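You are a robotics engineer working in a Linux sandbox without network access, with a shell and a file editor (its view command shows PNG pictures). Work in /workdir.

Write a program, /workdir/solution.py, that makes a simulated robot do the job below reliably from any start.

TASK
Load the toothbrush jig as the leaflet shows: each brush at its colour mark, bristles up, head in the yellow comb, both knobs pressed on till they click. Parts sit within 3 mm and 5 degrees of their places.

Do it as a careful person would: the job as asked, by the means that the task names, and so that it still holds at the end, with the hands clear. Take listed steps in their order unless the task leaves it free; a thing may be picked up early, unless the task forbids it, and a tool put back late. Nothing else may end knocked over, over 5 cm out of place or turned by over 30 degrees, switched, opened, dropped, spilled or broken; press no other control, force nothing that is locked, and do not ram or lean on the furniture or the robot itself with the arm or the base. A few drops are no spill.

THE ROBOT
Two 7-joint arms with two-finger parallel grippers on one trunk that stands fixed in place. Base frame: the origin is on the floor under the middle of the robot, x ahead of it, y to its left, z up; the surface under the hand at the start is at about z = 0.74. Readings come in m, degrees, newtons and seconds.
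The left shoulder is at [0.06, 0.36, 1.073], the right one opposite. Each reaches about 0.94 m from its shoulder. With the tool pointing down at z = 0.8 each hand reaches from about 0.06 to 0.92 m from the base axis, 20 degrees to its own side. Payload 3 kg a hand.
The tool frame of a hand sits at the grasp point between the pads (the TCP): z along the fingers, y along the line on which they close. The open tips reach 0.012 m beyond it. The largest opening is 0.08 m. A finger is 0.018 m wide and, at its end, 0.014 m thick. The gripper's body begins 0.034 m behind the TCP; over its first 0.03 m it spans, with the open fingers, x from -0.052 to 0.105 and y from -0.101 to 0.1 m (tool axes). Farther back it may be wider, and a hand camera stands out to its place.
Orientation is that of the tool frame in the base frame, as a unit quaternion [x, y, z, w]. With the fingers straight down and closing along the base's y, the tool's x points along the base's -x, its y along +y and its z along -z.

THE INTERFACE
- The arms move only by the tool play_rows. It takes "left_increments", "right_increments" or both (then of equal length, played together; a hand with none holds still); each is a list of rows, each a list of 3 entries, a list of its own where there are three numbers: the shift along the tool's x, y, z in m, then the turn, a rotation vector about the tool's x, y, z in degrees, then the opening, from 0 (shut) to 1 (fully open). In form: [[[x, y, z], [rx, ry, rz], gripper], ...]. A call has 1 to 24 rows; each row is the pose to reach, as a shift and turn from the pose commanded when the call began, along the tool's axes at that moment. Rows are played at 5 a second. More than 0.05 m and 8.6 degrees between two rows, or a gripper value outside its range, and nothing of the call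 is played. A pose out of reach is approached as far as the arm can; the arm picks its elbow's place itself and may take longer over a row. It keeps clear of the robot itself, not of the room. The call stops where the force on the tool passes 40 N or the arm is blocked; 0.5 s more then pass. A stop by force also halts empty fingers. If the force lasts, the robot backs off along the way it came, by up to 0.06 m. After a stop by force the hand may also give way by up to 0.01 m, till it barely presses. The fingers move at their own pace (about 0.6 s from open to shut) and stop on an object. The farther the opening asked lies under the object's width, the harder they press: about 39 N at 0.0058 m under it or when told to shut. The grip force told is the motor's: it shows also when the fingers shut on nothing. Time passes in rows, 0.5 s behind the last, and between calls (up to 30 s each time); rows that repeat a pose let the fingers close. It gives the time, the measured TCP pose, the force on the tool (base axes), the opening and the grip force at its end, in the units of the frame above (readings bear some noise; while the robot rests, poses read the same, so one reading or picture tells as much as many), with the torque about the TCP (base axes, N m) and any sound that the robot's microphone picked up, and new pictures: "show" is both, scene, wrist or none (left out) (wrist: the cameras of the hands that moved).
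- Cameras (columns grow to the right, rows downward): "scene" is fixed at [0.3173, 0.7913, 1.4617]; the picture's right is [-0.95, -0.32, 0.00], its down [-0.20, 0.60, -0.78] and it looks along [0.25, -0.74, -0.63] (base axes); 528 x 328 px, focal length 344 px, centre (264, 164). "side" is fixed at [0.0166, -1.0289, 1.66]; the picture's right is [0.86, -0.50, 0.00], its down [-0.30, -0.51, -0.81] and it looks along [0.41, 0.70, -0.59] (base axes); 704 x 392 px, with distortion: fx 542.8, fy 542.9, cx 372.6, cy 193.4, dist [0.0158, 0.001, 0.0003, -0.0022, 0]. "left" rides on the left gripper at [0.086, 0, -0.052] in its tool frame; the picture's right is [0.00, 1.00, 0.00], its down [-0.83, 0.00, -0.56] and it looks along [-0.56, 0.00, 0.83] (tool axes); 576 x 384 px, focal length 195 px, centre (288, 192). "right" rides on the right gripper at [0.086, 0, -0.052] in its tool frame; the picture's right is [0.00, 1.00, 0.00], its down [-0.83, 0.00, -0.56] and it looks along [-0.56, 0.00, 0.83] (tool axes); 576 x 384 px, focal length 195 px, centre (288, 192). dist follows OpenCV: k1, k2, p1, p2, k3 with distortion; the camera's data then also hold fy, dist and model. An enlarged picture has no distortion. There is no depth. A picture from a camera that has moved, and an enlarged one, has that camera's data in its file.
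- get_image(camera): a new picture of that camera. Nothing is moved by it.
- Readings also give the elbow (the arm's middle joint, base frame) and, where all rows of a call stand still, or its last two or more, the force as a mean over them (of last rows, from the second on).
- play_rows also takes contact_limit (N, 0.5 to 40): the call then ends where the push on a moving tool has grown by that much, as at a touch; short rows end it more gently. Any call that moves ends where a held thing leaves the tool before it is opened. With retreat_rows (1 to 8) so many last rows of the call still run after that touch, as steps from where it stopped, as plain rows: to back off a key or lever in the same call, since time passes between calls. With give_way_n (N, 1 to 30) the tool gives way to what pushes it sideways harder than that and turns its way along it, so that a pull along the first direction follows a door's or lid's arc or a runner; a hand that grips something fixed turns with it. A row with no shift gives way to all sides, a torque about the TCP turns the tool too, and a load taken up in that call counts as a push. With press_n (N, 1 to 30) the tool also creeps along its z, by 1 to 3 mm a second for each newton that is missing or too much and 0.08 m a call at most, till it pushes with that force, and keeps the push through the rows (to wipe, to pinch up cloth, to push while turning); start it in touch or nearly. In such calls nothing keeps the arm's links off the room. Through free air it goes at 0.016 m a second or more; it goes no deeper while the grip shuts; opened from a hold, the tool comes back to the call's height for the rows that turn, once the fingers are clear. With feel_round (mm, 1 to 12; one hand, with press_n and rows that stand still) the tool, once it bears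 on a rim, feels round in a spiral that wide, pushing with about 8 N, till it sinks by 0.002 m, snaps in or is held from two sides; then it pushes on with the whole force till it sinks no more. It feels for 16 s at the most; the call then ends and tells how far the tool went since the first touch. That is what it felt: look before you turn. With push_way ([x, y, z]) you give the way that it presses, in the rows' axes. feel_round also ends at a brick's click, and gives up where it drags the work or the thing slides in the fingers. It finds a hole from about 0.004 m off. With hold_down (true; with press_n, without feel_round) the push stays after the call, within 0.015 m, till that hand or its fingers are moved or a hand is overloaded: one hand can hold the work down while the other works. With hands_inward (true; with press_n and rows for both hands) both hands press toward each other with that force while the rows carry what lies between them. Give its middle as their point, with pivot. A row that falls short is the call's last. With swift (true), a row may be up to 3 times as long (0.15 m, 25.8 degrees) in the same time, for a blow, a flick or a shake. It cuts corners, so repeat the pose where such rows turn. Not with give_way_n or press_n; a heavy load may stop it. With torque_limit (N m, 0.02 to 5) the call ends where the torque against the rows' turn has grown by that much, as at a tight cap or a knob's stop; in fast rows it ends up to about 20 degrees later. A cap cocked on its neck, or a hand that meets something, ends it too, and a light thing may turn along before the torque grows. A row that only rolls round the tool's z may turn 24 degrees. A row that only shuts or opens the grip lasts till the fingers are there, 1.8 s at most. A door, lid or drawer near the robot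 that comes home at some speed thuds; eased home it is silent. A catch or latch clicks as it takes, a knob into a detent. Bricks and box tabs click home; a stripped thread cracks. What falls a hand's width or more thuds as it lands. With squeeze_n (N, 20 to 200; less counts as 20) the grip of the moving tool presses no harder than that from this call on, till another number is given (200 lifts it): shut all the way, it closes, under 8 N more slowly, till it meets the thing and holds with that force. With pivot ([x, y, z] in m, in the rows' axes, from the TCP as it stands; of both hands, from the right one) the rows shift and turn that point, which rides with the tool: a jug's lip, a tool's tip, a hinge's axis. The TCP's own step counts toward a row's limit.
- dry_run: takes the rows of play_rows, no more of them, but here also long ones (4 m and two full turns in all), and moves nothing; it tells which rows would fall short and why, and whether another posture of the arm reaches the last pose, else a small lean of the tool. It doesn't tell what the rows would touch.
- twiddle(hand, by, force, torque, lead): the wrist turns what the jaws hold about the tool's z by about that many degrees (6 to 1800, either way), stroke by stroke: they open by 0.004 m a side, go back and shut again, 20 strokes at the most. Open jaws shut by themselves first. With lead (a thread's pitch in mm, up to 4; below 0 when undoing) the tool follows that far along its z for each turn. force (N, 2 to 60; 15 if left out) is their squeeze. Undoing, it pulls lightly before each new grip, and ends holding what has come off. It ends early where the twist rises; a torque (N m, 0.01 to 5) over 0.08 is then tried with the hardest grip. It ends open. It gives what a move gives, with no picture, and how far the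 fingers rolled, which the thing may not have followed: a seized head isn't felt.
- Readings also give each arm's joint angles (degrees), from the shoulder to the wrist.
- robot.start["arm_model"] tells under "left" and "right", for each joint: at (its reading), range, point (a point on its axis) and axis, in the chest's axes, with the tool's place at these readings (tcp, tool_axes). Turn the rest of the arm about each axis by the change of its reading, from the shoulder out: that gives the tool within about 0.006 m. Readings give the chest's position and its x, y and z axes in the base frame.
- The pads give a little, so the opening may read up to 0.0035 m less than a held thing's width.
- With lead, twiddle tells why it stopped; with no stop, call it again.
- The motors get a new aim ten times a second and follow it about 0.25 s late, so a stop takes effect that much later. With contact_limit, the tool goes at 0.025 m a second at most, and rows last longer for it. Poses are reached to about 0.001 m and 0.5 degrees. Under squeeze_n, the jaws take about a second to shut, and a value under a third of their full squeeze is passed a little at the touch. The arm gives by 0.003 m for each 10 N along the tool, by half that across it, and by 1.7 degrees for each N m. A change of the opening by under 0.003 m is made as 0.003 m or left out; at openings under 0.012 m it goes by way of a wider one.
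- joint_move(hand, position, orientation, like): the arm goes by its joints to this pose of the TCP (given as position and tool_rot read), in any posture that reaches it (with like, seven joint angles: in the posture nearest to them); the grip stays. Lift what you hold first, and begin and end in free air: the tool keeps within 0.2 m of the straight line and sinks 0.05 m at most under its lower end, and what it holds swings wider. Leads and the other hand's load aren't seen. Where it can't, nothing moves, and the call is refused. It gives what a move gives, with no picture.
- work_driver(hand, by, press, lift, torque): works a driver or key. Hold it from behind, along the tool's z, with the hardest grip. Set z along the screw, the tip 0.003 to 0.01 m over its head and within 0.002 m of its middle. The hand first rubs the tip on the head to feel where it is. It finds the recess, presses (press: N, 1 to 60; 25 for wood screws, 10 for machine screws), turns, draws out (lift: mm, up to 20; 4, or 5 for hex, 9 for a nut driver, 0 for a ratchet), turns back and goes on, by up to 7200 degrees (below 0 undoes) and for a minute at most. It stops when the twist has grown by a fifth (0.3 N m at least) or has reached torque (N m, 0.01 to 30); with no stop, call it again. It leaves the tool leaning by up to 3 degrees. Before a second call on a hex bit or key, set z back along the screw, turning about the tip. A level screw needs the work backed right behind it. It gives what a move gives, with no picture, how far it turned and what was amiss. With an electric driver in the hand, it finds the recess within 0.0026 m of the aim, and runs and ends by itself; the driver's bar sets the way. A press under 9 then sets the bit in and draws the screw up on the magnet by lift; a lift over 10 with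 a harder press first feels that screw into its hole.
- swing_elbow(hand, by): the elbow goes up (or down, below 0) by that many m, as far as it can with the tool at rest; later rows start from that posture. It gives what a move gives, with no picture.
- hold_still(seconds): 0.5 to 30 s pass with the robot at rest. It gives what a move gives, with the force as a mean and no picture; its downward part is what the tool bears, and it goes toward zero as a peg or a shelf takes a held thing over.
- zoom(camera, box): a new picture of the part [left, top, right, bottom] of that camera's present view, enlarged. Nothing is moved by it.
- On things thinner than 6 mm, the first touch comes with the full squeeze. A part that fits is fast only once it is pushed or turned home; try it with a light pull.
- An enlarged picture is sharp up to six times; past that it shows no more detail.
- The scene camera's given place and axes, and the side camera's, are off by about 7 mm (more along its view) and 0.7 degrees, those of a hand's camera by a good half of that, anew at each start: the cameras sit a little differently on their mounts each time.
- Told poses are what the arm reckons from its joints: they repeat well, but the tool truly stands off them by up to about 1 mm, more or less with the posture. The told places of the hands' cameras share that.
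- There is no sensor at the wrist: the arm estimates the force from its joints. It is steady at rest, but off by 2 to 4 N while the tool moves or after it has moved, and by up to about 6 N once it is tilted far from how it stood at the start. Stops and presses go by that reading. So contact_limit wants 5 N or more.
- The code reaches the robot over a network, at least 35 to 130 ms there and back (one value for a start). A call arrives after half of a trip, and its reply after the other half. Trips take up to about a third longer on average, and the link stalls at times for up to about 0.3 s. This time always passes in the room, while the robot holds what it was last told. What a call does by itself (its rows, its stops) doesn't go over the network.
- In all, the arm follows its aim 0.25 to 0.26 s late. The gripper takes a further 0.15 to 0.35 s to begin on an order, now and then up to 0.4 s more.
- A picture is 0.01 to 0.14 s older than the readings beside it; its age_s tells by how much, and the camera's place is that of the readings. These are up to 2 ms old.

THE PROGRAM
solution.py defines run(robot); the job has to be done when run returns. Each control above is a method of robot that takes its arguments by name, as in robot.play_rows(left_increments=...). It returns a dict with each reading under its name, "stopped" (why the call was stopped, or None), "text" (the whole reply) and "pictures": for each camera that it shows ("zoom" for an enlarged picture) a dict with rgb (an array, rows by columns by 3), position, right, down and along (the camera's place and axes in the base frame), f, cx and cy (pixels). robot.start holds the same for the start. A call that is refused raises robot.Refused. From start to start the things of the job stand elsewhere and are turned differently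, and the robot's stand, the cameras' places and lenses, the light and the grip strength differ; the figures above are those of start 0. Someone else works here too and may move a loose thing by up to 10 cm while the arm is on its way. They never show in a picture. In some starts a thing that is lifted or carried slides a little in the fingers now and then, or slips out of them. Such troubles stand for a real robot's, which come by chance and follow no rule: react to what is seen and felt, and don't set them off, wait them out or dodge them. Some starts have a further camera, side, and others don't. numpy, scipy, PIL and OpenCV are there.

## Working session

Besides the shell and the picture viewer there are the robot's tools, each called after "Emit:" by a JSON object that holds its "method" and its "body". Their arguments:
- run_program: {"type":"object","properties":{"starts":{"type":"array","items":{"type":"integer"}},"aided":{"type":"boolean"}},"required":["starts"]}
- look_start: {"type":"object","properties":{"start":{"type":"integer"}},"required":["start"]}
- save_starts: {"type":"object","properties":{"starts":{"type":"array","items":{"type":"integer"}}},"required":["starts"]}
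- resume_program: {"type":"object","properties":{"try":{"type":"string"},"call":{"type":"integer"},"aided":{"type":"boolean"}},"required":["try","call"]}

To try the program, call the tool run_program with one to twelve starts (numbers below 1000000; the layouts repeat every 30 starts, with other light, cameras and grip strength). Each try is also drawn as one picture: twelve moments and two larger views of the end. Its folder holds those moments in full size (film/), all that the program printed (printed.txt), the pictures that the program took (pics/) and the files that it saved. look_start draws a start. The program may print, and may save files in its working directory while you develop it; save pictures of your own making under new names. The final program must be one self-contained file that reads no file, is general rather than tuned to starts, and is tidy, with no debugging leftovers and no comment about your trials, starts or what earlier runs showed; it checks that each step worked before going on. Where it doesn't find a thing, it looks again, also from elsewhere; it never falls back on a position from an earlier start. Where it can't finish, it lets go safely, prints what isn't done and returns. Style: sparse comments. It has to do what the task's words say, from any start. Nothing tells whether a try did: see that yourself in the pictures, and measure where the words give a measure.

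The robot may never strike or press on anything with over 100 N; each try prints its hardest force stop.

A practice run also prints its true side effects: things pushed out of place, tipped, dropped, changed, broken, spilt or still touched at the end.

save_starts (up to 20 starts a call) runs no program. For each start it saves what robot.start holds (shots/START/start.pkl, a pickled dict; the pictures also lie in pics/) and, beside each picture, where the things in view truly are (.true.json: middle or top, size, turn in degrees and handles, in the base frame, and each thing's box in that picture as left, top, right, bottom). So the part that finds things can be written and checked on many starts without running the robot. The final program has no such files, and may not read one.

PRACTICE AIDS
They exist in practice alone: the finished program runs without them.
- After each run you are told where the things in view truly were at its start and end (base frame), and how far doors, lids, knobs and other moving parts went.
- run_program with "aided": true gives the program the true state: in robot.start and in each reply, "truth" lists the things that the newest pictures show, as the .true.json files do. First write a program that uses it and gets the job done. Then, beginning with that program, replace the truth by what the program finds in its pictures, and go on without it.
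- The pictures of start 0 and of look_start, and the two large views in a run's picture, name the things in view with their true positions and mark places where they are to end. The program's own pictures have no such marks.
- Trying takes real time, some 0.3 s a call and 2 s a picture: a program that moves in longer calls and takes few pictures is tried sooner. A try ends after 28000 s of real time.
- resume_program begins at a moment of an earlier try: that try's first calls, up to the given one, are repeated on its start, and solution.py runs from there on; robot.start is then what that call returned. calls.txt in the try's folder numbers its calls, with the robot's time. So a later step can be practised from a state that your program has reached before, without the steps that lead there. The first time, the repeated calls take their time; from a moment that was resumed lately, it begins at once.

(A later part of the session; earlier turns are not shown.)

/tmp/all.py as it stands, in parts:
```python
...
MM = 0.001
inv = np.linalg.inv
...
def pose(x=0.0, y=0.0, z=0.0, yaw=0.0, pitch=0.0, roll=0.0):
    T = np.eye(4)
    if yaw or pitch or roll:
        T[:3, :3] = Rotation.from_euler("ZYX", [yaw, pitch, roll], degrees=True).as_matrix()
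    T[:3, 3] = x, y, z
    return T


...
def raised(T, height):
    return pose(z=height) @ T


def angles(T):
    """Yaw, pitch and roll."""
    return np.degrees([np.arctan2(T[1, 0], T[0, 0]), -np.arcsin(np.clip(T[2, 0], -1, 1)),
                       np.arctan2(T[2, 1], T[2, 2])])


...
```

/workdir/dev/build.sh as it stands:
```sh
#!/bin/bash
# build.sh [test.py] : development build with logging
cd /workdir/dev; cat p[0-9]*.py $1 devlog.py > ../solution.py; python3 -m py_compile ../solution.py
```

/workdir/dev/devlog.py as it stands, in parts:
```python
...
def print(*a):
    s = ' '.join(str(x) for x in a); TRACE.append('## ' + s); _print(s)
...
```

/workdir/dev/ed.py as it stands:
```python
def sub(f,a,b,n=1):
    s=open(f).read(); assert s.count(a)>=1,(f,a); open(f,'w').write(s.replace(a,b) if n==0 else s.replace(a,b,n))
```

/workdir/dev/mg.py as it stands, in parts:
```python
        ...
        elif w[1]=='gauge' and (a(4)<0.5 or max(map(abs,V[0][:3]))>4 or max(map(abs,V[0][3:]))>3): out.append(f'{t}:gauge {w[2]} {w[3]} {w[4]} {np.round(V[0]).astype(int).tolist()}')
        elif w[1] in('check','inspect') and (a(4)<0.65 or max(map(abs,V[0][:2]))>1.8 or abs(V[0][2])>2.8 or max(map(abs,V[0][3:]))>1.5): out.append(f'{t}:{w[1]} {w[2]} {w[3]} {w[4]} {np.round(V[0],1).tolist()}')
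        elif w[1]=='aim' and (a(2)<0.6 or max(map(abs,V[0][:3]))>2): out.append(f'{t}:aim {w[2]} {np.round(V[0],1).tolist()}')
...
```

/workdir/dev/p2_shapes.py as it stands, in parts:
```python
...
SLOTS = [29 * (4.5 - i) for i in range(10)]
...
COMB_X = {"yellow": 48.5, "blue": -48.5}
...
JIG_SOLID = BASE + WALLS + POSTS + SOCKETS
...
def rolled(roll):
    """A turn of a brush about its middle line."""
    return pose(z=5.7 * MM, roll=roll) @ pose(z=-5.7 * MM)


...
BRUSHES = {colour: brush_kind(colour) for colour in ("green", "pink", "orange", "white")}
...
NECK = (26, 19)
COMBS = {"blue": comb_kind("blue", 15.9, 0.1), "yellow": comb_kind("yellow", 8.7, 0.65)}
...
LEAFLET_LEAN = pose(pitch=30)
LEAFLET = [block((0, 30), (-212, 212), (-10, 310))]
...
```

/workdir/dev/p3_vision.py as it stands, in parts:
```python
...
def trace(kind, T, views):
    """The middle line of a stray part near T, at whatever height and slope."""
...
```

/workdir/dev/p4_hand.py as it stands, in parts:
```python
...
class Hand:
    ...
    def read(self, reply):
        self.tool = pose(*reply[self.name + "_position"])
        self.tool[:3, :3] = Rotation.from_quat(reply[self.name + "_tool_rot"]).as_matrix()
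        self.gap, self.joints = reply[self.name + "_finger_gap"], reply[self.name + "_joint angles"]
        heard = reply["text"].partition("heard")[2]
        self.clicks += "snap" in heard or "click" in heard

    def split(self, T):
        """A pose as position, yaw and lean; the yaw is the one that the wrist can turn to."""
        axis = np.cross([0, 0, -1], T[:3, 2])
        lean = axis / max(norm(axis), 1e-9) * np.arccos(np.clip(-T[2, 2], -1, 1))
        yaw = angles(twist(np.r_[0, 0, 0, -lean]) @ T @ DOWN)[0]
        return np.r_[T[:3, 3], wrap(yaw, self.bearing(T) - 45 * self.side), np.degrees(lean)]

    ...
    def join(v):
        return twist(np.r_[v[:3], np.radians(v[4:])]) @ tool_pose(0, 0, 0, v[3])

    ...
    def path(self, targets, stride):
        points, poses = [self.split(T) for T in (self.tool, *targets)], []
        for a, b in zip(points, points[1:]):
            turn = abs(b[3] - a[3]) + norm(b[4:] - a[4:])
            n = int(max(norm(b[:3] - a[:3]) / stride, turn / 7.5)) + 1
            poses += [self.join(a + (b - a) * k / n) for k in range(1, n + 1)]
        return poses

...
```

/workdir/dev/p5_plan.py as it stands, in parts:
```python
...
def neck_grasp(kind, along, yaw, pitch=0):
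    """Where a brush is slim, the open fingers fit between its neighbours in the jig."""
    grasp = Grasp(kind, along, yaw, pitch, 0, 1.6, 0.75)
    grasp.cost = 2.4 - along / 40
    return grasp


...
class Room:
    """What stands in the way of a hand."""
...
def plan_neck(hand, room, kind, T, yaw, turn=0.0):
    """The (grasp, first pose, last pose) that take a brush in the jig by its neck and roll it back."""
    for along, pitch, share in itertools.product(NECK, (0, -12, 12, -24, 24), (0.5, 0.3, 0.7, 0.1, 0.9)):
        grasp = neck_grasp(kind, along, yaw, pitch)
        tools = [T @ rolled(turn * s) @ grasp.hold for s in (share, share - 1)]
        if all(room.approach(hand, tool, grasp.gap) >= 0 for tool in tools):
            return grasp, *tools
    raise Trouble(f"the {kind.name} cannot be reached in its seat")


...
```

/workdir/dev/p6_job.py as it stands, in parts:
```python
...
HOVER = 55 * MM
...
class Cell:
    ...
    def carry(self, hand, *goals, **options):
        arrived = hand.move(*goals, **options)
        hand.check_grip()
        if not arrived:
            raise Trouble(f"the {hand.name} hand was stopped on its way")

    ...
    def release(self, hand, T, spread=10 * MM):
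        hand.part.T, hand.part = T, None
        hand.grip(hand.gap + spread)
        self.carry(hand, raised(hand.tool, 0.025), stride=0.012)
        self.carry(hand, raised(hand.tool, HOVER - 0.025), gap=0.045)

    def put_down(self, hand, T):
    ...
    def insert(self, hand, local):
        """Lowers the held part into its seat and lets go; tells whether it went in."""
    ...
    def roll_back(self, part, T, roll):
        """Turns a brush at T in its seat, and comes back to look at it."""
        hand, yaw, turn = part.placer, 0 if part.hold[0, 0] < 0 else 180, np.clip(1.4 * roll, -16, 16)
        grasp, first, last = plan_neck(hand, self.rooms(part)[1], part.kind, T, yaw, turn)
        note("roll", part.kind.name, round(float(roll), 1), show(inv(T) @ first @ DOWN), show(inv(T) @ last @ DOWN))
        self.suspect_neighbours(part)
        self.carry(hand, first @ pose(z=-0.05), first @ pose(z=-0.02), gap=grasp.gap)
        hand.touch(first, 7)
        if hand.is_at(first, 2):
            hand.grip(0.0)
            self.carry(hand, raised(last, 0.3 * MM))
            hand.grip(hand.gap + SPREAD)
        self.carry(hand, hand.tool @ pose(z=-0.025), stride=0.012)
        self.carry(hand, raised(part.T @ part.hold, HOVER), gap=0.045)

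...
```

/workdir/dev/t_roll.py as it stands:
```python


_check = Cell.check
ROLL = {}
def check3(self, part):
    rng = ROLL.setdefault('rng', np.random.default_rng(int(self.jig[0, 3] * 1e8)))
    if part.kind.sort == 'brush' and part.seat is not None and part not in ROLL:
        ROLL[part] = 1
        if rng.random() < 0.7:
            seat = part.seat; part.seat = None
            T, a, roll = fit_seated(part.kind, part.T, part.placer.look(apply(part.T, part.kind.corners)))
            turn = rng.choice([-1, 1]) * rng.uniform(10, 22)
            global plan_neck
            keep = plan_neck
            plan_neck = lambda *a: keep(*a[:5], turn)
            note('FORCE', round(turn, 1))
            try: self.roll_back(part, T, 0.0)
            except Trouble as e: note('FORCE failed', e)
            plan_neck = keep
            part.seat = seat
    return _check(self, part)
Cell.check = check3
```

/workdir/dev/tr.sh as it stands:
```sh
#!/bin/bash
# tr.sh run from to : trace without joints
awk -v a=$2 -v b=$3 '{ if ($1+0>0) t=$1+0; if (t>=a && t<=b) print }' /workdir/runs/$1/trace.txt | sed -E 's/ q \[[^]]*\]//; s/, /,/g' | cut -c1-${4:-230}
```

Emit:
{"method": "run_program", "body": {"starts": [104,107,109,110,113,116], "aided": true}}

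```text
start 104: the program ran to its end; ended at 690 s after 441 calls; force stops 0; side effects: none; picture: runs/049_start104/film.png
truly, at the start (base frame, m): handle comb middle [0.448, 0.162, 0.753], turned -74.0 degrees; neck comb middle [0.826, 0.166, 0.753], turned 90.0 degrees; sample toothbrush middle [0.417, 0.462, 0.749], turned -55.0 degrees; sample toothbrush middle [0.403, -0.253, 0.749], turned 138.0 degrees; sample toothbrush middle [0.683, 0.548, 0.749], turned 88.0 degrees; sample toothbrush middle [0.545, -0.207, 0.749], turned 86.0 degrees; sample toothbrush middle [0.866, 0.519, 0.749], turned 142.0 degrees; sample toothbrush middle [0.755, -0.176, 0.749], turned 90.0 degrees; sample toothbrush middle [0.565, 0.46, 0.749], turned -47.0 degrees; sample toothbrush middle [0.845, -0.261, 0.749], turned -86.0 degrees; sample toothbrush middle [0.669, -0.215, 0.749], turned -95.0 degrees; sample toothbrush middle [0.733, 0.434, 0.749], turned -89.0 degrees; keeper bar middle [0.864, 0.182, 0.745], turned -90.0 degrees; push knob middle [0.524, 0.256, 0.749], turned 101.0 degrees; push knob middle [0.506, -0.042, 0.749], turned 89.0 degrees
truly, at the end (base frame, m): handle comb middle [0.635, 0.151, 0.763], turned -90.0 degrees; neck comb middle [0.732, 0.151, 0.763], turned 90.0 degrees; sample toothbrush middle [0.683, 0.282, 0.775], turned 0.0 degrees; sample toothbrush middle [0.684, 0.253, 0.775], turned 0.0 degrees; sample toothbrush middle [0.684, 0.224, 0.775], turned 0.0 degrees; sample toothbrush middle [0.684, 0.108, 0.775], turned 0.0 degrees; sample toothbrush middle [0.683, 0.195, 0.775], turned 0.0 degrees; sample toothbrush middle [0.684, 0.137, 0.775], turned 0.0 degrees; sample toothbrush middle [0.684, 0.166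, 0.775], turned 0.0 degrees; sample toothbrush middle [0.683, 0.079, 0.775], turned 0.0 degrees; sample toothbrush middle [0.684, 0.021, 0.775], turned 0.0 degrees; sample toothbrush middle [0.684, 0.05, 0.775], turned 0.0 degrees; keeper bar middle [0.689, 0.15, 0.784], turned -90.0 degrees; push knob middle [0.689, 0.316, 0.799], turned 101.0 degrees; push knob middle [0.689, -0.016, 0.799], turned 89.0 degrees
The jig is loaded.
END tilts [0, 0, 0, 0, 0, 0, 0, 0, 0, 0] others []
real 448 cpu 38

start 107: the program ran to its end; ended at 766 s after 487 calls; force stops 2, the hardest at 52 N; side effects: none; picture: runs/049_start107/film.png
truly, at the start (base frame, m): handle comb middle [0.498, -0.014, 0.753], turned 79.0 degrees; neck comb middle [0.824, 0.006, 0.753], turned -89.0 degrees; sample toothbrush middle [0.47, 0.396, 0.749], turned 108.0 degrees; sample toothbrush middle [0.412, -0.326, 0.749], turned 145.0 degrees; sample toothbrush middle [0.685, 0.403, 0.749], turned 94.0 degrees; sample toothbrush middle [0.613, -0.382, 0.749], turned 93.0 degrees; sample toothbrush middle [0.815, 0.384, 0.749], turned -90.0 degrees; sample toothbrush middle [0.737, -0.266, 0.749], turned 95.0 degrees; sample toothbrush middle [0.603, 0.34, 0.749], turned -68.0 degrees; sample toothbrush middle [0.86, -0.367, 0.749], turned -78.0 degrees; sample toothbrush middle [0.663, -0.294, 0.749], turned -84.0 degrees; sample toothbrush middle [0.758, 0.383, 0.749], turned -97.0 degrees; keeper bar middle [0.869, 0.049, 0.745], turned -91.0 degrees; push knob middle [0.449, 0.174, 0.749], turned 153.0 degrees; push knob middle [0.396, -0.126, 0.749], turned -119.0 degrees
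truly, at the end (base frame, m): handle comb middle [0.635, 0.05, 0.763], turned 90.0 degrees; neck comb middle [0.732, 0.05, 0.763], turned -90.0 degrees; sample toothbrush middle [0.683, 0.181, 0.775], turned 0.0 degrees; sample toothbrush middle [0.683, 0.152, 0.775], turned 0.0 degrees; sample toothbrush middle [0.684, 0.123, 0.775], turned 0.0 degrees; sample toothbrush middle [0.683, 0.006, 0.775], turned 0.0 degrees; sample toothbrush middle [0.683, 0.093, 0.775], turned 0.0 degrees; sample toothbrush middle [0.684, 0.035, 0.775], turned 0.0 degrees; sample toothbrush middle [0.684, 0.065, 0.775], turned 0.0 degrees; sample toothbrush middle [0.683, -0.022, 0.775], turned 0.0 degrees; sample toothbrush middle [0.685, -0.08, 0.775], turned 0.0 degrees; sample toothbrush middle [0.684, -0.051, 0.775], turned 0.0 degrees; keeper bar middle [0.688, 0.05, 0.784], turned -90.0 degrees; push knob middle [0.689, 0.216, 0.799], turned 154.0 degrees; push knob middle [0.689, -0.116, 0.799], turned -119.0 degrees
Looking again: the right hand was stopped on its way.
The jig is loaded.
END tilts [0, 0, 0, 0, 0, 0, 0, 0, 0, 0] others []
real 516 cpu 48

start 109: the program ran to its end; ended at 1429 s after 814 calls; force stops 0; side effects: none; picture: runs/049_start109/film.png
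truly, at the start (base frame, m): handle comb middle [0.471, 0.014, 0.753], turned -70.0 degrees; neck comb middle [0.816, -0.024, 0.753], turned -92.0 degrees; sample toothbrush middle [0.456, 0.358, 0.749], turned -118.0 degrees; sample toothbrush middle [0.334, -0.32, 0.749], turned 66.0 degrees; sample toothbrush middle [0.646, 0.31, 0.749], turned 91.0 degrees; sample toothbrush middle [0.5, -0.339, 0.749], turned 88.0 degrees; sample toothbrush middle [0.886, 0.3, 0.749], turned 47.0 degrees; sample toothbrush middle [0.721, -0.387, 0.749], turned 92.0 degrees; sample toothbrush middle [0.596, 0.26, 0.749], turned 93.0 degrees; sample toothbrush middle [0.809, -0.379, 0.749], turned -56.0 degrees; sample toothbrush middle [0.66, -0.467, 0.749], turned -102.0 degrees; sample toothbrush middle [0.762, 0.279, 0.749], turned 75.0 degrees; keeper bar middle [0.869, -0.067, 0.745], turned -89.0 degrees; push knob middle [0.538, 0.226, 0.749], turned 138.0 degrees; push knob middle [0.573, -0.249, 0.749], turned 160.0 degrees
truly, at the end (base frame, m): handle comb middle [0.635, -0.049, 0.763], turned -90.0 degrees; neck comb middle [0.732, -0.049, 0.763], turned 90.0 degrees; sample toothbrush middle [0.683, 0.081, 0.775], turned 0.0 degrees; sample toothbrush middle [0.683, 0.053, 0.775], turned 0.0 degrees; sample toothbrush middle [0.684, 0.024, 0.775], turned 0.0 degrees; sample toothbrush middle [0.685, -0.063, 0.775], turned 0.0 degrees; sample toothbrush middle [0.683, -0.006, 0.775], turned 0.0 degrees; sample toothbrush middle [0.685, -0.092, 0.775], turned 0.0 degrees; sample toothbrush middle [0.684, -0.034, 0.775], turned 0.0 degrees; sample toothbrush middle [0.683, -0.122, 0.775], turned 0.0 degrees; sample toothbrush middle [0.685, -0.179, 0.775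], turned 0.0 degrees; sample toothbrush middle [0.684, -0.15, 0.775], turned 0.0 degrees; keeper bar middle [0.689, -0.05, 0.784], turned -90.0 degrees; push knob middle [0.689, 0.116, 0.799], turned 138.0 degrees; push knob middle [0.689, -0.216, 0.799], turned 160.0 degrees
Looking again: the yellow comb slipped out of the fingers.
Looking again: the yellow comb slipped out of the fingers.
Looking again: the pink brush slipped out of the fingers.
Looking again: the right hand was stopped on its way.
Looking again: the white brush slipped out of the fingers.
The jig is loaded.
END tilts [0, 0, 0, 0, 0, 0, 0, 0, 0, 0] others []
real 945 cpu 140

start 110: the program ran to its end; ended at 855 s after 552 calls; force stops 0; side effects: none; picture: runs/049_start110/film.png
truly, at the start (base frame, m): handle comb middle [0.471, -0.086, 0.753], turned -116.0 degrees; neck comb middle [0.806, -0.029, 0.753], turned -86.0 degrees; sample toothbrush middle [0.475, 0.256, 0.749], turned 71.0 degrees; sample toothbrush middle [0.492, -0.36, 0.749], turned 17.0 degrees; sample toothbrush middle [0.676, 0.267, 0.749], turned 90.0 degrees; sample toothbrush middle [0.615, -0.374, 0.749], turned 89.0 degrees; sample toothbrush middle [0.846, 0.266, 0.749], turned -133.0 degrees; sample toothbrush middle [0.741, -0.397, 0.749], turned -82.0 degrees; sample toothbrush middle [0.571, 0.305, 0.749], turned 99.0 degrees; sample toothbrush middle [0.83, -0.338, 0.749], turned 110.0 degrees; sample toothbrush middle [0.672, -0.419, 0.749], turned -75.0 degrees; sample toothbrush middle [0.733, 0.25, 0.749], turned -97.0 degrees; keeper bar middle [0.873, -0.033, 0.745], turned -92.0 degrees; push knob middle [0.45, 0.135, 0.749], turned -103.0 degrees; push knob middle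 [0.393, -0.259, 0.749], turned -11.0 degrees
truly, at the end (base frame, m): handle comb middle [0.635, -0.05, 0.763], turned -90.0 degrees; neck comb middle [0.732, -0.05, 0.763], turned -90.0 degrees; sample toothbrush middle [0.683, 0.081, 0.775], turned -1.0 degrees; sample toothbrush middle [0.683, 0.051, 0.775], turned 0.0 degrees; sample toothbrush middle [0.685, 0.022, 0.775], turned 0.0 degrees; sample toothbrush middle [0.685, -0.064, 0.775], turned -1.0 degrees; sample toothbrush middle [0.684, -0.035, 0.775], turned -1.0 degrees; sample toothbrush middle [0.684, -0.094, 0.775], turned 0.0 degrees; sample toothbrush middle [0.685, -0.007, 0.775], turned 0.0 degrees; sample toothbrush middle [0.683, -0.123, 0.775], turned 0.0 degrees; sample toothbrush middle [0.684, -0.18, 0.775], turned 0.0 degrees; sample toothbrush middle [0.683, -0.152, 0.775], turned 0.0 degrees; keeper bar middle [0.69, -0.049, 0.784], turned -90.0 degrees; push knob middle [0.689, 0.116, 0.799], turned -104.0 degrees; push knob middle [0.689, -0.216, 0.799], turned -11.0 degrees
The jig is loaded.
END tilts [0, 0, 0, 0, 0, 0, 0, 0, 0, 0] others []
real 566 cpu 43

start 113: the program ran to its end; ended at 1786 s after 921 calls; force stops 1, the hardest at 40 N; side effects: none; picture: runs/049_start113/film.png
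truly, at the start (base frame, m): handle comb middle [0.401, 0.007, 0.753], turned 99.0 degrees; neck comb middle [0.831, 0.007, 0.753], turned -91.0 degrees; sample toothbrush middle [0.488, 0.27, 0.749], turned 81.0 degrees; sample toothbrush middle [0.394, -0.286, 0.749], turned -127.0 degrees; sample toothbrush middle [0.546, 0.225, 0.749], turned 83.0 degrees; sample toothbrush middle [0.591, -0.328, 0.749], turned 99.0 degrees; sample toothbrush middle [0.888, 0.312, 0.749], turned -134.0 degrees; sample toothbrush middle [0.75, -0.363, 0.749], turned 89.0 degrees; sample toothbrush middle [0.674, 0.398, 0.749], turned -101.0 degrees; sample toothbrush middle [0.826, -0.334, 0.749], turned -88.0 degrees; sample toothbrush middle [0.663, -0.376, 0.749], turned 97.0 degrees; sample toothbrush middle [0.753, 0.274, 0.749], turned 79.0 degrees; keeper bar middle [0.882, -0.169, 0.745], turned 93.0 degrees; push knob middle [0.513, 0.104, 0.749], turned 148.0 degrees; push knob middle [0.536, -0.259, 0.749], turned -175.0 degrees
truly, at the end (base frame, m): handle comb middle [0.635, -0.05, 0.763], turned 90.0 degrees; neck comb middle [0.732, -0.049, 0.763], turned -90.0 degrees; sample toothbrush middle [0.683, 0.081, 0.775], turned 0.0 degrees; sample toothbrush middle [0.684, 0.052, 0.775], turned 0.0 degrees; sample toothbrush middle [0.683, 0.023, 0.775], turned 0.0 degrees; sample toothbrush middle [0.683, -0.035, 0.775], turned 0.0 degrees; sample toothbrush middle [0.684, -0.093, 0.775], turned 0.0 degrees; sample toothbrush middle [0.684, -0.064, 0.775], turned 1.0 degrees; sample toothbrush middle [0.683, -0.006, 0.775], turned 0.0 degrees; sample toothbrush middle [0.683, -0.122, 0.775], turned 1.0 degrees; sample toothbrush middle [0.684, -0.18, 0.775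], turned 0.0 degrees; sample toothbrush middle [0.683, -0.151, 0.775], turned 0.0 degrees; keeper bar middle [0.689, -0.049, 0.784], turned 90.0 degrees; push knob middle [0.689, 0.116, 0.799], turned 149.0 degrees; push knob middle [0.689, -0.216, 0.799], turned -174.0 degrees
Looking again: the yellow comb slipped out of the fingers.
Looking again: the yellow comb slipped out of the fingers.
Looking again: the green brush is not where it was.
Looking again: the white brush slipped out of the fingers.
Looking again: the white brush slipped out of the fingers.
The jig is loaded.
END tilts [0, 0, 0, 0, 0, 0, 0, 0, 0, 0] others []
real 1150 cpu 181

start 116: the program ran to its end; ended at 1466 s after 825 calls; force stops 0; side effects: none; picture: runs/049_start116/film.png
truly, at the start (base frame, m): handle comb middle [0.496, -0.002, 0.753], turned -99.0 degrees; neck comb middle [0.817, 0.088, 0.753], turned -91.0 degrees; sample toothbrush middle [0.476, 0.369, 0.749], turned 91.0 degrees; sample toothbrush middle [0.421, -0.228, 0.749], turned 171.0 degrees; sample toothbrush middle [0.678, 0.372, 0.749], turned 82.0 degrees; sample toothbrush middle [0.555, -0.308, 0.749], turned 95.0 degrees; sample toothbrush middle [0.883, 0.488, 0.749], turned -31.0 degrees; sample toothbrush middle [0.735, -0.254, 0.749], turned 96.0 degrees; sample toothbrush middle [0.536, 0.275, 0.749], turned 85.0 degrees; sample toothbrush middle [0.823, -0.302, 0.749], turned -86.0 degrees; sample toothbrush middle [0.614, -0.297, 0.749], turned -79.0 degrees; sample toothbrush middle [0.744, 0.414, 0.749], turned -80.0 degrees; keeper bar middle [0.867, 0.031, 0.745], turned -89.0 degrees; push knob middle [0.425, 0.194, 0.749], turned 148.0 degrees; push knob middle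 [0.429, 0.005, 0.749], turned -2.0 degrees
truly, at the end (base frame, m): handle comb middle [0.635, 0.051, 0.763], turned -90.0 degrees; neck comb middle [0.732, 0.05, 0.763], turned 90.0 degrees; sample toothbrush middle [0.684, 0.181, 0.775], turned 0.0 degrees; sample toothbrush middle [0.684, 0.152, 0.775], turned 0.0 degrees; sample toothbrush middle [0.684, 0.123, 0.775], turned 0.0 degrees; sample toothbrush middle [0.684, 0.007, 0.775], turned 0.0 degrees; sample toothbrush middle [0.683, 0.094, 0.775], turned 0.0 degrees; sample toothbrush middle [0.683, 0.036, 0.775], turned 0.0 degrees; sample toothbrush middle [0.684, 0.065, 0.775], turned 0.0 degrees; sample toothbrush middle [0.685, -0.022, 0.775], turned 0.0 degrees; sample toothbrush middle [0.684, -0.08, 0.775], turned 0.0 degrees; sample toothbrush middle [0.684, -0.051, 0.775], turned 0.0 degrees; keeper bar middle [0.689, 0.05, 0.784], turned -90.0 degrees; push knob middle [0.689, 0.216, 0.799], turned 148.0 degrees; push knob middle [0.689, -0.116, 0.799], turned -2.0 degrees
Looking again: the white brush does not lie as it was put.
Looking again: the white brush was not gripped.
The jig is loaded.
END tilts [0, 0, 0, 0, 0, 0, 0, 0, 0, 0] others []
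real 964 cpu 137
```

```bash
cd /workdir/runs; cat > ../dev/rl.py <<'EOF'
import sys,glob,re,numpy as np
tot=0;pairs=[];fa=[];miss=[]
for r in sorted(g for p in sys.argv[1:] for g in glob.glob('/workdir/runs/'+p+'*')):
    L=[l for l in open(r+'/trace.txt').read().split('\n') if l.startswith('#')]
    forced=False; prev=None; nat=[]
    for i,l in enumerate(L):
        w=l.split()
        if w[1]=='FORCE': forced=True
        if w[1]=='TRUTH':
            tot+=1; a,roll,t=float(w[5]),float(w[6]),int(w[7])
            if t>2:
                pairs.append((t,roll)); 
                if not forced: nat.append((w[2],t,roll))
                if abs(roll)<3.3 and t>4: miss.append((r[-7:],w[2:8]))
            elif abs(roll)>=3.3 or a<0.6: fa.append((r[-7:],w[2:8]))
            forced=False
    if nat: print(r[-12:],'not directly forced:',nat)
print(tot,sorted(pairs)); print('false',fa); print('miss',miss)
EOF
python3 ../dev/rl.py 049; sed -i 's/max(map(abs,V\[0\]\[3:\]))>1.5)/max(map(abs,V[0][3:5]))>1.5)/' ../dev/mg.py; python3 ../dev/mg.py 049_start107 049_start116 049_start109 049_start113 | cut -c1-1800
```

```text
049_start116 not directly forced: [('white', 115, 35.1), ('pink', 9, -7.8)]
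250 [(7, -5.3), (7, 5.1), (7, 5.9), (9, -8.0), (9, -7.8), (10, -8.7), (10, 8.2), (10, 8.9), (11, -9.6), (12, -10.3), (13, -12.6), (13, 10.2), (13, 13.1), (14, 10.5), (15, -14.2), (15, 12.8), (113, 39.1), (115, 35.1)]
false [('tart104', ['pink', 'right', '70', '0.91', '-3.5', '0']), ('tart104', ['pink', 'right', '71', '0.91', '-3.5', '0']), ('tart116', ['orange', 'left', '63', '0.88', '-3.3', '0'])]
miss []
49_start107 382.5:aim 0.56 [1.2,0.4,0.0,-0.0,-0.0,0.0] | 496.7:STOP  stopped in row 2 (right hand): the force on the tool passed its limit | 498.8:the right hand was stopped on its way. | 718.4:wig2 | 749.3:wig2 | 765.4:[0,0,0,0,0,0,0,0,0,0] others []
49_start109 103.6:wig2 | 122.3:the yellow comb slipped out of the fingers. | 202.3:the yellow comb slipped out of the fingers. | 322.6:wig2 | 393.2:the pink brush slipped out of the fingers. | det pink brush 0.68 0.58 | 460.2:exam pink brush [-0.0,-2.5,180.0] 0.79 [670,238,737,67,3,0] | 476.6:gauge pink brush 1.0 [1,0,-3,1,-7,0] | 507.9:exam pink brush [0.0,-0.0,90.0] 0.92 [662,301,740,90,0,0] | handover | 574.4:STOP 574.4 r [504.2,66.4,800.8] [86.9,-7.6,-0.2] gap 11.8 grip 36.0 F [ | 575.1:STOP 575.1 r [504.3,66.3,801.1] [86.9,-7.6,-0.2] gap 11.8 grip 35.9 F [ | 575.1:the right hand was stopped on its way. | 813.7:the white brush slipped out of the fingers. | 1088.4:aim 0.56 [0.4,-0.2,0.0,-0.4,-0.0,0.0] | 1117.0:aim 0.59 [1.3,0.6,0.0,-0.2,-0.0,0.0] | 1189.1:check white brush 0.94 [1.9,0.9,-0.0,-0.3,-0.0,-0.5] | 1376.0:wig2 | 1412.9:wig2 | 1429.0:[0,0,0,0,0,0,0,0,0,0] others []
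49_start113 111.7:wig2 | 134.2:the yellow comb slipped out of the fingers. | det yellow comb 0.86 0.31 | 200.6:exam yellow comb [0.0,-0.0,90.0] 0.88 [824,17,741,-83,0,0] | handover | 304.9:the yellow comb slipped out of the fingers. | det yellow comb 0.87 0.32 | 376.2:exam yellow comb [0.0,-0.0,90.0] 0.83 [482,-13,741,90,0,0] | det yellow comb 0.87 0.32 | 551.2:exam yellow comb [0.0,-0.0,90.0] 0.80 [482,-13,741,90,0,0] | handover | 739.8:wig2 | 744.3:wig3 | 777.6:the green brush is not where it was. | 858.2:STOP  stopped in row 2 (right hand): the force on the tool passed its limit | 959.6:the white brush slipped out of the fingers. | 1111.3:the white brush slipped out of the fingers. | det white brush 0.74 0.46 | 1178.9:exam white brush [0.0,-0.0,-28.16] 0.87 [600,-266,744,86,-4,0] | 1335.0:gauge white brush 0.81 [0,0,0,5,0,0] | 1734.4:wig2 | 1769.2:wig2 | 1786.3:[0,0,0,0,0,0,0,0,0,0] others []
49_start116 170.5:wig2 | 626.2:check white brush 0.19 [1.9,-1.4,-0.5,-0.1,-0.0,39.1] | 626.2:the white brush does not lie as it was put. | 766.9:exam white brush [0.0,-0.0,90.0] 0.72 [684,5,767,0,2,0] | 794.6:the white brush was not gripped. | 911.9:exam white brush [0.0,-0.0,90.0] 0.60 [689,12,772,7,-3,0] | 941.8:gauge white brush 0.73 [2,0,-5,1,-4,0] | 976.5:exam white brush [0.0,-0.0,90.0] 0.91 [499,7,740,-90,0,0] | handover | 1411.7:wig2 | 1447.8:wig2 | 1465.8:[0,0,0,0,0,0,0,0,0,0] others []
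```

```bash
cd /workdir/dev; ./tr.sh 049_start107 484 501 260; echo; ./tr.sh 049_start113 853 862 260; echo; ./tr.sh 049_start116 612 627 200; echo;  ./tr.sh 049_start109 570 576 420
```

```text
485.8 r [670.1,-79.9,833.8] [180.1,-0.3,-0.1] gap 44.6 grip 0.1 F [-0.6,0.2,0.7] M [-0.11,-0.14,-0.09] v75 
#  unwind right [-7.3,46.7,37.2,96.6,-36.1,49.2,-134.4]
487.6 r [670.6,-79.7,834.1] [180.0,-0.3,0.0] gap 44.6 grip 0.1 F [-1.6,0.7,-0.4] M [-0.17,-0.14,-0.08] v75 
#  TRUTH orange right 75 0.91 0.7 0 [0,0,0,0,0,0,0,0,0,0]
#  FORCE -10.7
#  roll orange brush 0.0 [26.0,0.74,13.57,180.0,0.0,5.35] [26.0,-0.74,13.57,180.0,-0.0,-5.35]
489.1 r [710.1,-78.6,799.3] [180.0,-5.2,-0.3] gap 14.7 grip 0.2 F [-1.6,-0.7,0.2] M [0.12,-0.24,0.01] v76 
490.7 r [710.5,-80.4,780.0] [179.5,-5.5,0.1] gap 14.7 grip 0.1 F [-0.6,-0.9,1.0] M [0.04,-0.2,-0.06] v76 
491.9 r [710.5,-80.3,780.0] [179.5,-5.5,0.1] gap 9.9 grip 28.4 F [-0.6,-0.8,1.2] M [0.05,-0.2,-0.07] v76 
493.1 r [710.7,-81.7,780.5] [180.1,5.4,0.1] gap 9.9 grip 28.2 F [-0.5,0.0,1.4] M [0.08,-0.03,0.1] v76 
494.3 r [710.8,-81.6,779.5] [180.1,5.4,0.1] gap 12.9 grip 0.1 F [-0.5,-0.2,0.5] M [0.01,-0.01,0.07] v76 
495.7 r [710.3,-84.7,804.1] [180.1,5.4,0.1] gap 12.9 grip 0.0 F [-0.4,1.3,0.1] M [-0.2,-0.05,-0.01] v76 
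496.7 r [699.7,-78.5,814.8] [180.7,4.4,-0.7] gap 43.9 grip 0.1 F [1.0,5.5,-1.6] M [-0.07,-0.29,0.09] v76 stops so far: 1,the hardest at 40 N | stopped in row 2 (right hand): the force on the tool passed its limit at 40 N (the readings are from after the stop);
#  FORCE failed the right hand was stopped on its way
#  TRUTH orange right 76 0.91 1.2 0 [0,0,0,0,0,0,0,0,0,0]
#  check orange brush 0.91 [-0.33,-0.21,-0.0,0.1,0.0,1.2]
498.8 r [710.4,-85.6,813.8] [163.1,3.4,-2.1] gap 44.6 grip 0.0 F [3.0,-0.4,-1.8] M [0.0,-0.1,0.2] v77 stops so far: 2,the hardest at 52 N | stopped in row 5 (right hand): the force on the tool passed its limit at 52 N (the readings are from after the stop); th
## Looking again: the right hand was stopped on its way.
500.1 r [710.8,-85.2,813.9] [162.3,3.5,-2.1] gap 48.3 grip 0.0 F [3.8,-0.3,-1.1] M [0.1,-0.16,0.16] v77 stops so far: 2,the hardest at 52 N

854.4 r [709.4,81.7,780.2] [-0.1,-4.4,-0.3] gap 9.6 grip 36.9 F [-0.6,-1.9,0.1] M [-0.05,-0.01,0.09] v129 
855.7 r [709.5,81.8,780.2] [-0.1,-4.4,-0.3] gap 12.7 grip 0.0 F [-0.6,-1.8,0.0] M [-0.06,-0.01,0.1] v129 
857.2 r [709.3,84.1,804.6] [-0.1,-4.4,-0.3] gap 12.7 grip 0.1 F [0.4,-2.0,0.6] M [-0.11,0.27,0.0] v129 
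858.2 r [699.3,82.2,812.1] [-0.6,-3.3,-0.7] gap 37.2 grip 0.1 F [2.7,-2.0,-1.9] M [0.05,-0.02,-0.35] v129 stops so far: 1,the hardest at 40 N | stopped in row 2 (right hand): the force on the tool passed its limit at 40 N (the readings are from after the stop)
#  FORCE failed the right hand was stopped on its way
#  TRUTH green right 129 0.78 0.5 0 [0]
#  check green brush 0.78 [-1.15,-0.3,-0.0,0.21,0.0,0.5]
#  direct green brush left -8 0 0 0.025

612.6 r [709.1,35.1,779.6] [-0.2,8.1,-0.1] gap 12.5 grip 0.0 F [0.3,-2.2,0.5] M [0.35,0.02,0.12] v86 
614.0 r [709.2,31.0,804.3] [-0.2,8.1,-0.1] gap 12.5 grip 0.1 F [1.5,-1.3,1.3] M [0.2,0.04,0.12] v86 
615.2 r [675.1,35.8,834.7] [0.1,-0.1,0.2] gap 44.6 grip 0.0 F [-0.9,-0.4,1.1] M [0.16,-0.15,0.13] v86 
#  TRUTH white right 86 0.95 -0.2 0 [0,0,0,0,0,0,115,0,0,0]
#  check white brush 0.95 [0.62,0.8,-0.0,-0.31,0.0,-0.2]
616.9 r [675.5,7.1,834.0] [0.1,0.3,-0.1] gap 44.6 grip 0.0 F [0.9,-1.0,2.1] M [0.21,0.07,0.17] v87 
#  TRUTH white right 87 0.19 35.1 115 [0,0,0,0,0,0,115,0,0,0]
#  FORCE -13.2
#  roll white brush 0.0 [26.0,0.91,13.55,0.0,0.0,-6.62] [26.0,-0.91,13.55,0.0,0.0,6.62]
618.5 r [710.9,8.8,798.7] [1.0,-6.7,0.1] gap 14.6 grip 0.0 F [0.0,-0.7,1.2] M [0.21,-0.02,0.03] v88 
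620.1 r [710.8,6.6,778.8] [1.0,-6.7,-0.1] gap 14.6 grip 0.2 F [0.2,1.4,1.0] M [0.01,-0.06,0.04] v88 
621.1 r [711.1,6.7,778.9] [0.9,-6.6,-0.5] gap 10.8 grip 44.2 F [0.4,0.6,1.3] M [0.17,-0.03,-0.01] v88 
622.3 r [710.6,4.5,779.8] [0.8,6.5,-0.1] gap 10.6 grip 44.1 F [1.5,-1.1,3.7] M [0.12,0.07,0.12] v88 
623.6 r [710.8,4.3,779.9] [0.8,6.5,-0.1] gap 13.7 grip 0.1 F [0.3,-1.6,2.6] M [0.24,-0.07,0.1] v88 
625.0 r [710.4,1.4,804.3] [0.8,6.5,-0.1] gap 13.7 grip 0.1 F [1.6,-2.0,2.6] M [0.33,0.05,0.15] v88 
626.2 r [676.1,7.0,834.6] [0.6,0.2,0.0] gap 44.6 grip 0.1 F [1.4,-1.4,-0.2] M [0.26,0.18,0.1] v88 
#  TRUTH white right 88 0.19 39.1 113 [0,0,0,0,0,0,113,11,0,0]
#  check white brush 0.19 [1.92,-1.38,-0.47,-0.07,-0.02,39.1]
## Looking again: the white brush does not lie as it was put.

574.4 r [504.2,66.4,800.8] [86.9,-7.6,-0.2] gap 11.8 grip 36.0 F [0.5,-2.4,0.1] M [0.24,0.09,0.0] v90 right hand out of reach,approached as far as the arm can: row 20 (row 20: joint 1,2 at its end (1 is at the shoulder); short by 0.034 m and 4.0 degrees)
575.1 r [504.3,66.3,801.1] [86.9,-7.6,-0.2] gap 11.8 grip 35.9 F [0.6,-2.5,0.2] M [0.25,0.1,-0.01] v90 right hand out of reach,approached as far as the arm can: row 1 (row 1: joint 1,2 at its end (1 is at the shoulder); short by 0.034 m and 4.0 degrees)
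## Looking again: the right hand was stopped on its way.
```

```bash
cd /workdir/dev; grep -nE "TRUTH|FORCE|direct" ../runs/049_start116/trace.txt | sed 's/, /,/g' | awk '/115/ && !f {f=NR} {a[NR]=$0} END{for(i=f-5;i<=f;i++) print a[i]}' | cut -c1-120; ./tr.sh 049_start116 600 613 200
```

```text
422:#  TRUTH green left 78 0.81 0.5 0 [0,0,0,0,0,0,0,0,0,0]
423:#  FORCE -16.0
432:#  TRUTH green left 79 0.81 -0.8 0 [0,0,0,0,0,0,0,0,0,0]
441:#  TRUTH pink right 80 0.9 -2.3 0 [0,0,0,0,0,0,0,0,0,0]
442:#  FORCE -20.4
453:#  TRUTH pink right 81 0.87 10.2 13 [0,0,0,0,0,0,115,13,0,0]
602.0 r [672.2,-20.0,834.5] [86.3,0.3,0.2] gap 44.6 grip 0.1 F [1.5,-1.0,1.9] M [0.22,0.06,0.03] v85 
605.4 r [675.6,36.1,834.2] [0.3,-0.2,0.1] gap 44.6 grip 0.1 F [-0.1,-0.9,3.0] M [0.11,-0.01,0.06] v85 
#  TRUTH white right 85 0.96 -0.8 0 [0,0,0,0,0,0,130,0,0,0]
#  FORCE -16.8
#  roll white brush 0.0 [26.0,1.15,13.52,-0.0,0.0,-8.4] [26.0,-1.15,13.52,-0.0,0.0,8.4]
607.0 r [709.5,39.4,799.1] [-0.1,-8.5,-0.3] gap 14.6 grip 0.0 F [-1.6,0.0,0.0] M [0.09,-0.19,0.14] v86 
608.7 r [709.1,37.4,779.1] [-0.1,-8.1,0.2] gap 14.6 grip 0.1 F [-0.6,-0.1,1.8] M [0.13,-0.07,0.1] v86 
609.9 r [709.0,37.5,779.0] [0.5,-8.1,0.1] gap 9.6 grip 44.2 F [-1.1,-0.2,1.8] M [0.15,-0.13,0.07] v86 
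611.3 r [709.0,35.1,779.6] [-0.2,8.1,-0.1] gap 9.6 grip 44.3 F [0.6,-2.3,0.5] M [0.34,0.02,0.14] v86 
612.6 r [709.1,35.1,779.6] [-0.2,8.1,-0.1] gap 12.5 grip 0.0 F [0.3,-2.2,0.5] M [0.35,0.02,0.12] v86 
```

```bash
cd /workdir/dev; sed -n '441,454p' ../runs/049_start116/trace.txt | sed -E 's/ q \[[^]]*\]//; s/, /,/g' | cut -c1-230; grep -n "check white\|check pink" ../runs/049_start116/trace.txt | head -12 | cut -c1-100
```

```text
#  TRUTH pink right 80 0.9 -2.3 0 [0,0,0,0,0,0,0,0,0,0]
#  FORCE -20.4
#  roll pink brush 0.0 [24.54,3.0,14.72,-176.16,11.38,18.79] [24.54,-0.34,15.2,179.57,11.99,-2.09]
566.9 r [704.9,-13.4,798.7] [181.5,-17.8,-12.1] gap 14.4 grip 0.1 F [1.3,1.1,-0.1] M [-0.01,0.1,0.03] v81 
568.6 r [708.3,-18.4,781.7] [181.6,-18.2,-12.0] gap 14.4 grip 0.0 F [0.3,1.8,2.6] M [0.03,0.01,0.1] v81 stopped in row 2 (right hand): the force on the tool changed by as much as was asked; the commanded pose now lies on the row's
569.8 r [708.3,-18.6,781.8] [181.6,-18.2,-11.9] gap 9.6 grip 43.8 F [0.6,0.7,1.8] M [0.04,0.07,0.12] v81 
571.2 r [708.4,-21.6,782.9] [179.8,2.2,-12.1] gap 9.6 grip 43.8 F [0.4,0.0,4.4] M [0.01,0.28,0.04] v81 
572.2 r [708.5,-21.7,782.9] [179.8,2.2,-12.1] gap 9.6 grip 43.8 F [0.4,1.9,5.6] M [0.03,0.33,0.0] v81 
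574.1 r [708.4,-21.7,782.9] [179.7,2.1,-12.1] gap 12.5 grip 0.1 F [1.6,1.3,1.3] M [-0.01,0.26,0.0] v81 
575.5 r [703.3,-24.1,803.9] [179.3,1.9,-12.0] gap 12.5 grip 0.0 F [2.7,-0.5,2.2] M [0.06,0.4,0.01] v81 
576.5 r [703.2,-22.8,807.4] [179.8,1.9,-11.9] gap 12.5 grip 0.0 F [2.5,-0.8,2.2] M [0.12,0.37,0.06] v81 
577.7 r [675.6,-22.0,834.2] [180.2,-0.1,-0.3] gap 44.6 grip 0.0 F [0.7,-1.7,2.2] M [0.27,0.01,0.06] v81 
#  TRUTH pink right 81 0.87 10.2 13 [0,0,0,0,0,0,115,13,0,0]
#  check pink brush 0.87 [-0.22,0.8,-0.04,-0.28,0.03,10.2]
179:#  check pink brush 0.81 [1.46, 0.19, -0.0, 0.4, 0.0, 0.3]
199:#  check white brush 0.88 [0.69, 0.08, -0.0, 0.04, 0.0, -1.4]
221:#  check white brush 0.82 [0.04, 0.31, -0.0, 0.92, -0.0, 0.1]
247:#  check white brush 0.95 [0.33, 0.73, -0.0, 0.03, -0.0, -0.3]
267:#  check white brush 0.96 [0.23, -0.48, -0.0, 0.15, -0.0, -0.7]
290:#  check pink brush 0.91 [0.4, 0.07, -0.0, 0.74, 0.0, -1.4]
369:#  check pink brush 0.81 [1.39, -0.33, -0.0, 0.57, 0.0, -0.1]
386:#  check white brush 0.79 [-1.16, 0.76, -0.1, 0.1, 0.02, 13.1]
396:#  check white brush 0.81 [0.62, 0.9, -0.0, 0.53, 0.0, 0.1]
410:#  check white brush 0.89 [1.12, 0.57, -0.06, -0.45, -0.01, 8.9]
420:#  check white brush 0.89 [1.09, -0.11, -0.0, 0.01, 0.0, -0.9]
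454:#  check pink brush 0.87 [-0.22, 0.8, -0.04, -0.28, 0.03, 10.2]
```

```bash
cd /workdir/dev; python3 - <<'EOF'
from ed import sub
f='p5_plan.py'
sub(f,'''    for along, pitch, share in itertools.product(NECK, (0, -12, 12, -24, 24), (0.5, 0.3, 0.7, 0.1, 0.9)):
        grasp = neck_grasp(kind, along, yaw, pitch)
        tools = [T @ rolled(turn * s) @ grasp.hold for s in (share, share - 1)]
''','''    for lean, along, pitch in itertools.product((0, 3, -3, 6, -6) if turn else (0,), NECK, (0, -12, 12, -24, 24)):
        grasp = neck_grasp(kind, along, yaw, pitch)
        tools = [T @ rolled(np.clip(lean + turn * s, -9, 9)) @ grasp.hold for s in (0.5, -0.5)]
''')
f='p6_job.py'
sub(f,'''        self.carry(hand, raised(hand.tool, 0.025), stride=0.012)
        self.carry(hand, raised(hand.tool, HOVER - 0.025), gap=0.045)
''','''        self.carry(hand, raised(hand.tool, 0.04), stride=0.012)
        self.carry(hand, raised(hand.tool, HOVER - 0.04), gap=0.045)
''')
sub(f,'self.carry(hand, hand.tool @ pose(z=-0.025), stride=0.012)','self.carry(hand, hand.tool @ pose(z=-0.045), stride=0.012)')
EOF
cat > /tmp/pn.py <<'EOF'
import sys; sys.path.insert(0,'/workdir/dev')
from off import *
import types
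class H(Hand):
    def __init__(s,side): s.side=side; s.shoulder=np.array([0.06,0.36*side,1.073]); s.name='l' if side>0 else 'r'
for jy in (-0.05,0.15):
  jig=pose(0.6835,jy,0.75)
  fixed=[(jig,JIG_SOLID),(pose(0.925,jy,0.74)@LEAFLET_LEAN,LEAFLET)]+[(jig@pose(COMB_X[c]*MM,yaw=90),COMBS[c].solid) for c in COMBS]
  room=Room(0.74,fixed)
  for side in (1,-1):
    for yaw in (0,180):
      out=[]
      for y in SLOTS:
        T=jig@pose(0,y*MM,16*MM); o=''
        for turn in (16,-16):
          try:
            g,a,b=plan_neck(H(side),room,BRUSHES['pink'],T,yaw,turn); r=[round(angles(inv(T)@x@inv(g.hold))[2]) for x in (a,b)]
            o+=f'{g.along}/{g.pitch}/{r[0]},{r[1]} '
          except Trouble: o+='X '
        out.append(o.replace('26/0/8,-8','.').replace('26/0/-8,8','.'))
      print(jy,side,yaw,'| '.join(out))
EOF
cat off.py | head -20; python3 /tmp/pn.py
```

```text
"""offline helpers"""
import sys,glob,pickle,types,time,json
sys.path.insert(0,'/workdir/dev'); sys.path.insert(0,'/workdir')
from mont import mont
src=''.join(open(f).read() for f in sorted(glob.glob('/workdir/dev/p[0-9]*.py')))
exec(compile(src,'/tmp/all.py','exec'),globals()); open('/tmp/all.py','w').write(src)
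np.set_printoptions(precision=3,suppress=True,linewidth=170)
NOTES=[]
def note(*a): NOTES.append(' '.join(str(x) for x in a))
def show(T): return np.round(np.r_[T[:3, 3] * 1000, angles(T)], 1).tolist()
def fake(mount=None,gains=None):
    return types.SimpleNamespace(mount=np.eye(4) if mount is None else mount,gains=np.ones(3,np.float32) if gains is None else gains,doubt=0.004,tool=np.eye(4),gap=0.08)
def mkview(l,hand):
    T=np.eye(4); T[:3,:3]=Rotation.from_quat(l['q']).as_matrix(); T[:3,3]=l['p']
    hand.tool=T; hand.gap=l['gap']; v=View(l['pic'],hand); v.tag=l.get('tag'); return v
def draw(view,outline,T,obstacles=None,reach=0.0012,k=1,im=None):
    if im is None: im=cv2.resize(view.rgb,None,fx=k,fy=k,interpolation=cv2.INTER_CUBIC)
    e=view.edges(T,outline,reach,obstacles); px=view.project(apply(T,e.points))[0]; ok=e.agreeing(T)
    for p,o in zip(px,ok): cv2.circle(im,tuple(np.round(((p+0.5)*k-0.5)*8).astype(int)),6,(0,255,0) if o else (255,0,255),-1,shift=3)
    return im
-0.05 1 0 . . | 26/12/8,-8 26/12/-8,8 | 26/12/8,-8 26/12/-8,8 | . . | . . | . . | 26/-12/8,-8 26/-12/-8,8 | 26/-12/2,-9 26/-12/-9,2 | 19/-24/5,-9 19/-24/-9,5 | X X 
-0.05 1 180 . . | 26/12/8,-8 26/12/-8,8 | 26/12/8,-8 26/12/-8,8 | . . | . . | . . | 26/-12/8,-8 26/-12/-8,8 | 26/-12/2,-9 26/-12/-9,2 | 19/-24/5,-9 19/-24/-9,5 | X X 
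-0.05 -1 0 26/0/9,-2 26/0/-2,9 | 26/0/9,-5 26/0/-5,9 | 26/0/9,-2 26/0/-2,9 | . . | . . | . . | . . | 26/12/8,-8 26/12/-8,8 | 26/12/8,-8 26/12/-8,8 | . . 
-0.05 -1 180 26/0/9,-2 26/0/-2,9 | 26/0/9,-5 26/0/-5,9 | 26/0/9,-2 26/0/-2,9 | . . | . . | . . | . . | 26/12/8,-8 26/12/-8,8 | 26/12/8,-8 26/12/-8,8 | . . 
0.15 1 0 . . | 26/12/8,-8 26/12/-8,8 | 26/12/8,-8 26/12/-8,8 | . . | . . | . . | . . | 26/12/8,-8 26/12/-8,8 | 26/12/8,-8 26/12/-8,8 | . . 
0.15 1 180 . . | 26/12/8,-8 26/12/-8,8 | 26/12/8,-8 26/12/-8,8 | . . | . . | . . | . . | 26/12/8,-8 26/12/-8,8 | 26/12/8,-8 26/12/-8,8 | . . 
0.15 -1 0 X X | X X | X X | X X | 19/-24/8,-8 19/-24/-8,8 | 26/-24/8,-8 26/-24/-8,8 | 26/-12/8,-8 26/-12/-8,8 | 26/-12/2,-9 26/-12/-9,2 | 26/0/5,-9 26/0/-9,5 | . . 
0.15 -1 180 X X | X X | X X | X X | 19/-24/8,-8 19/-24/-8,8 | 26/-24/8,-8 26/-24/-8,8 | 26/-12/8,-8 26/-12/-8,8 | 26/-12/2,-9 26/-12/-9,2 | 26/0/5,-9 26/0/-9,5 | . . 
```

```bash
cd /workdir/dev; sed -i 's/rng.uniform(10, 22)/rng.uniform(14, 18)/' t_roll.py; ./build.sh "t_truth.py t_roll.py"
```

```text
(no output)
```

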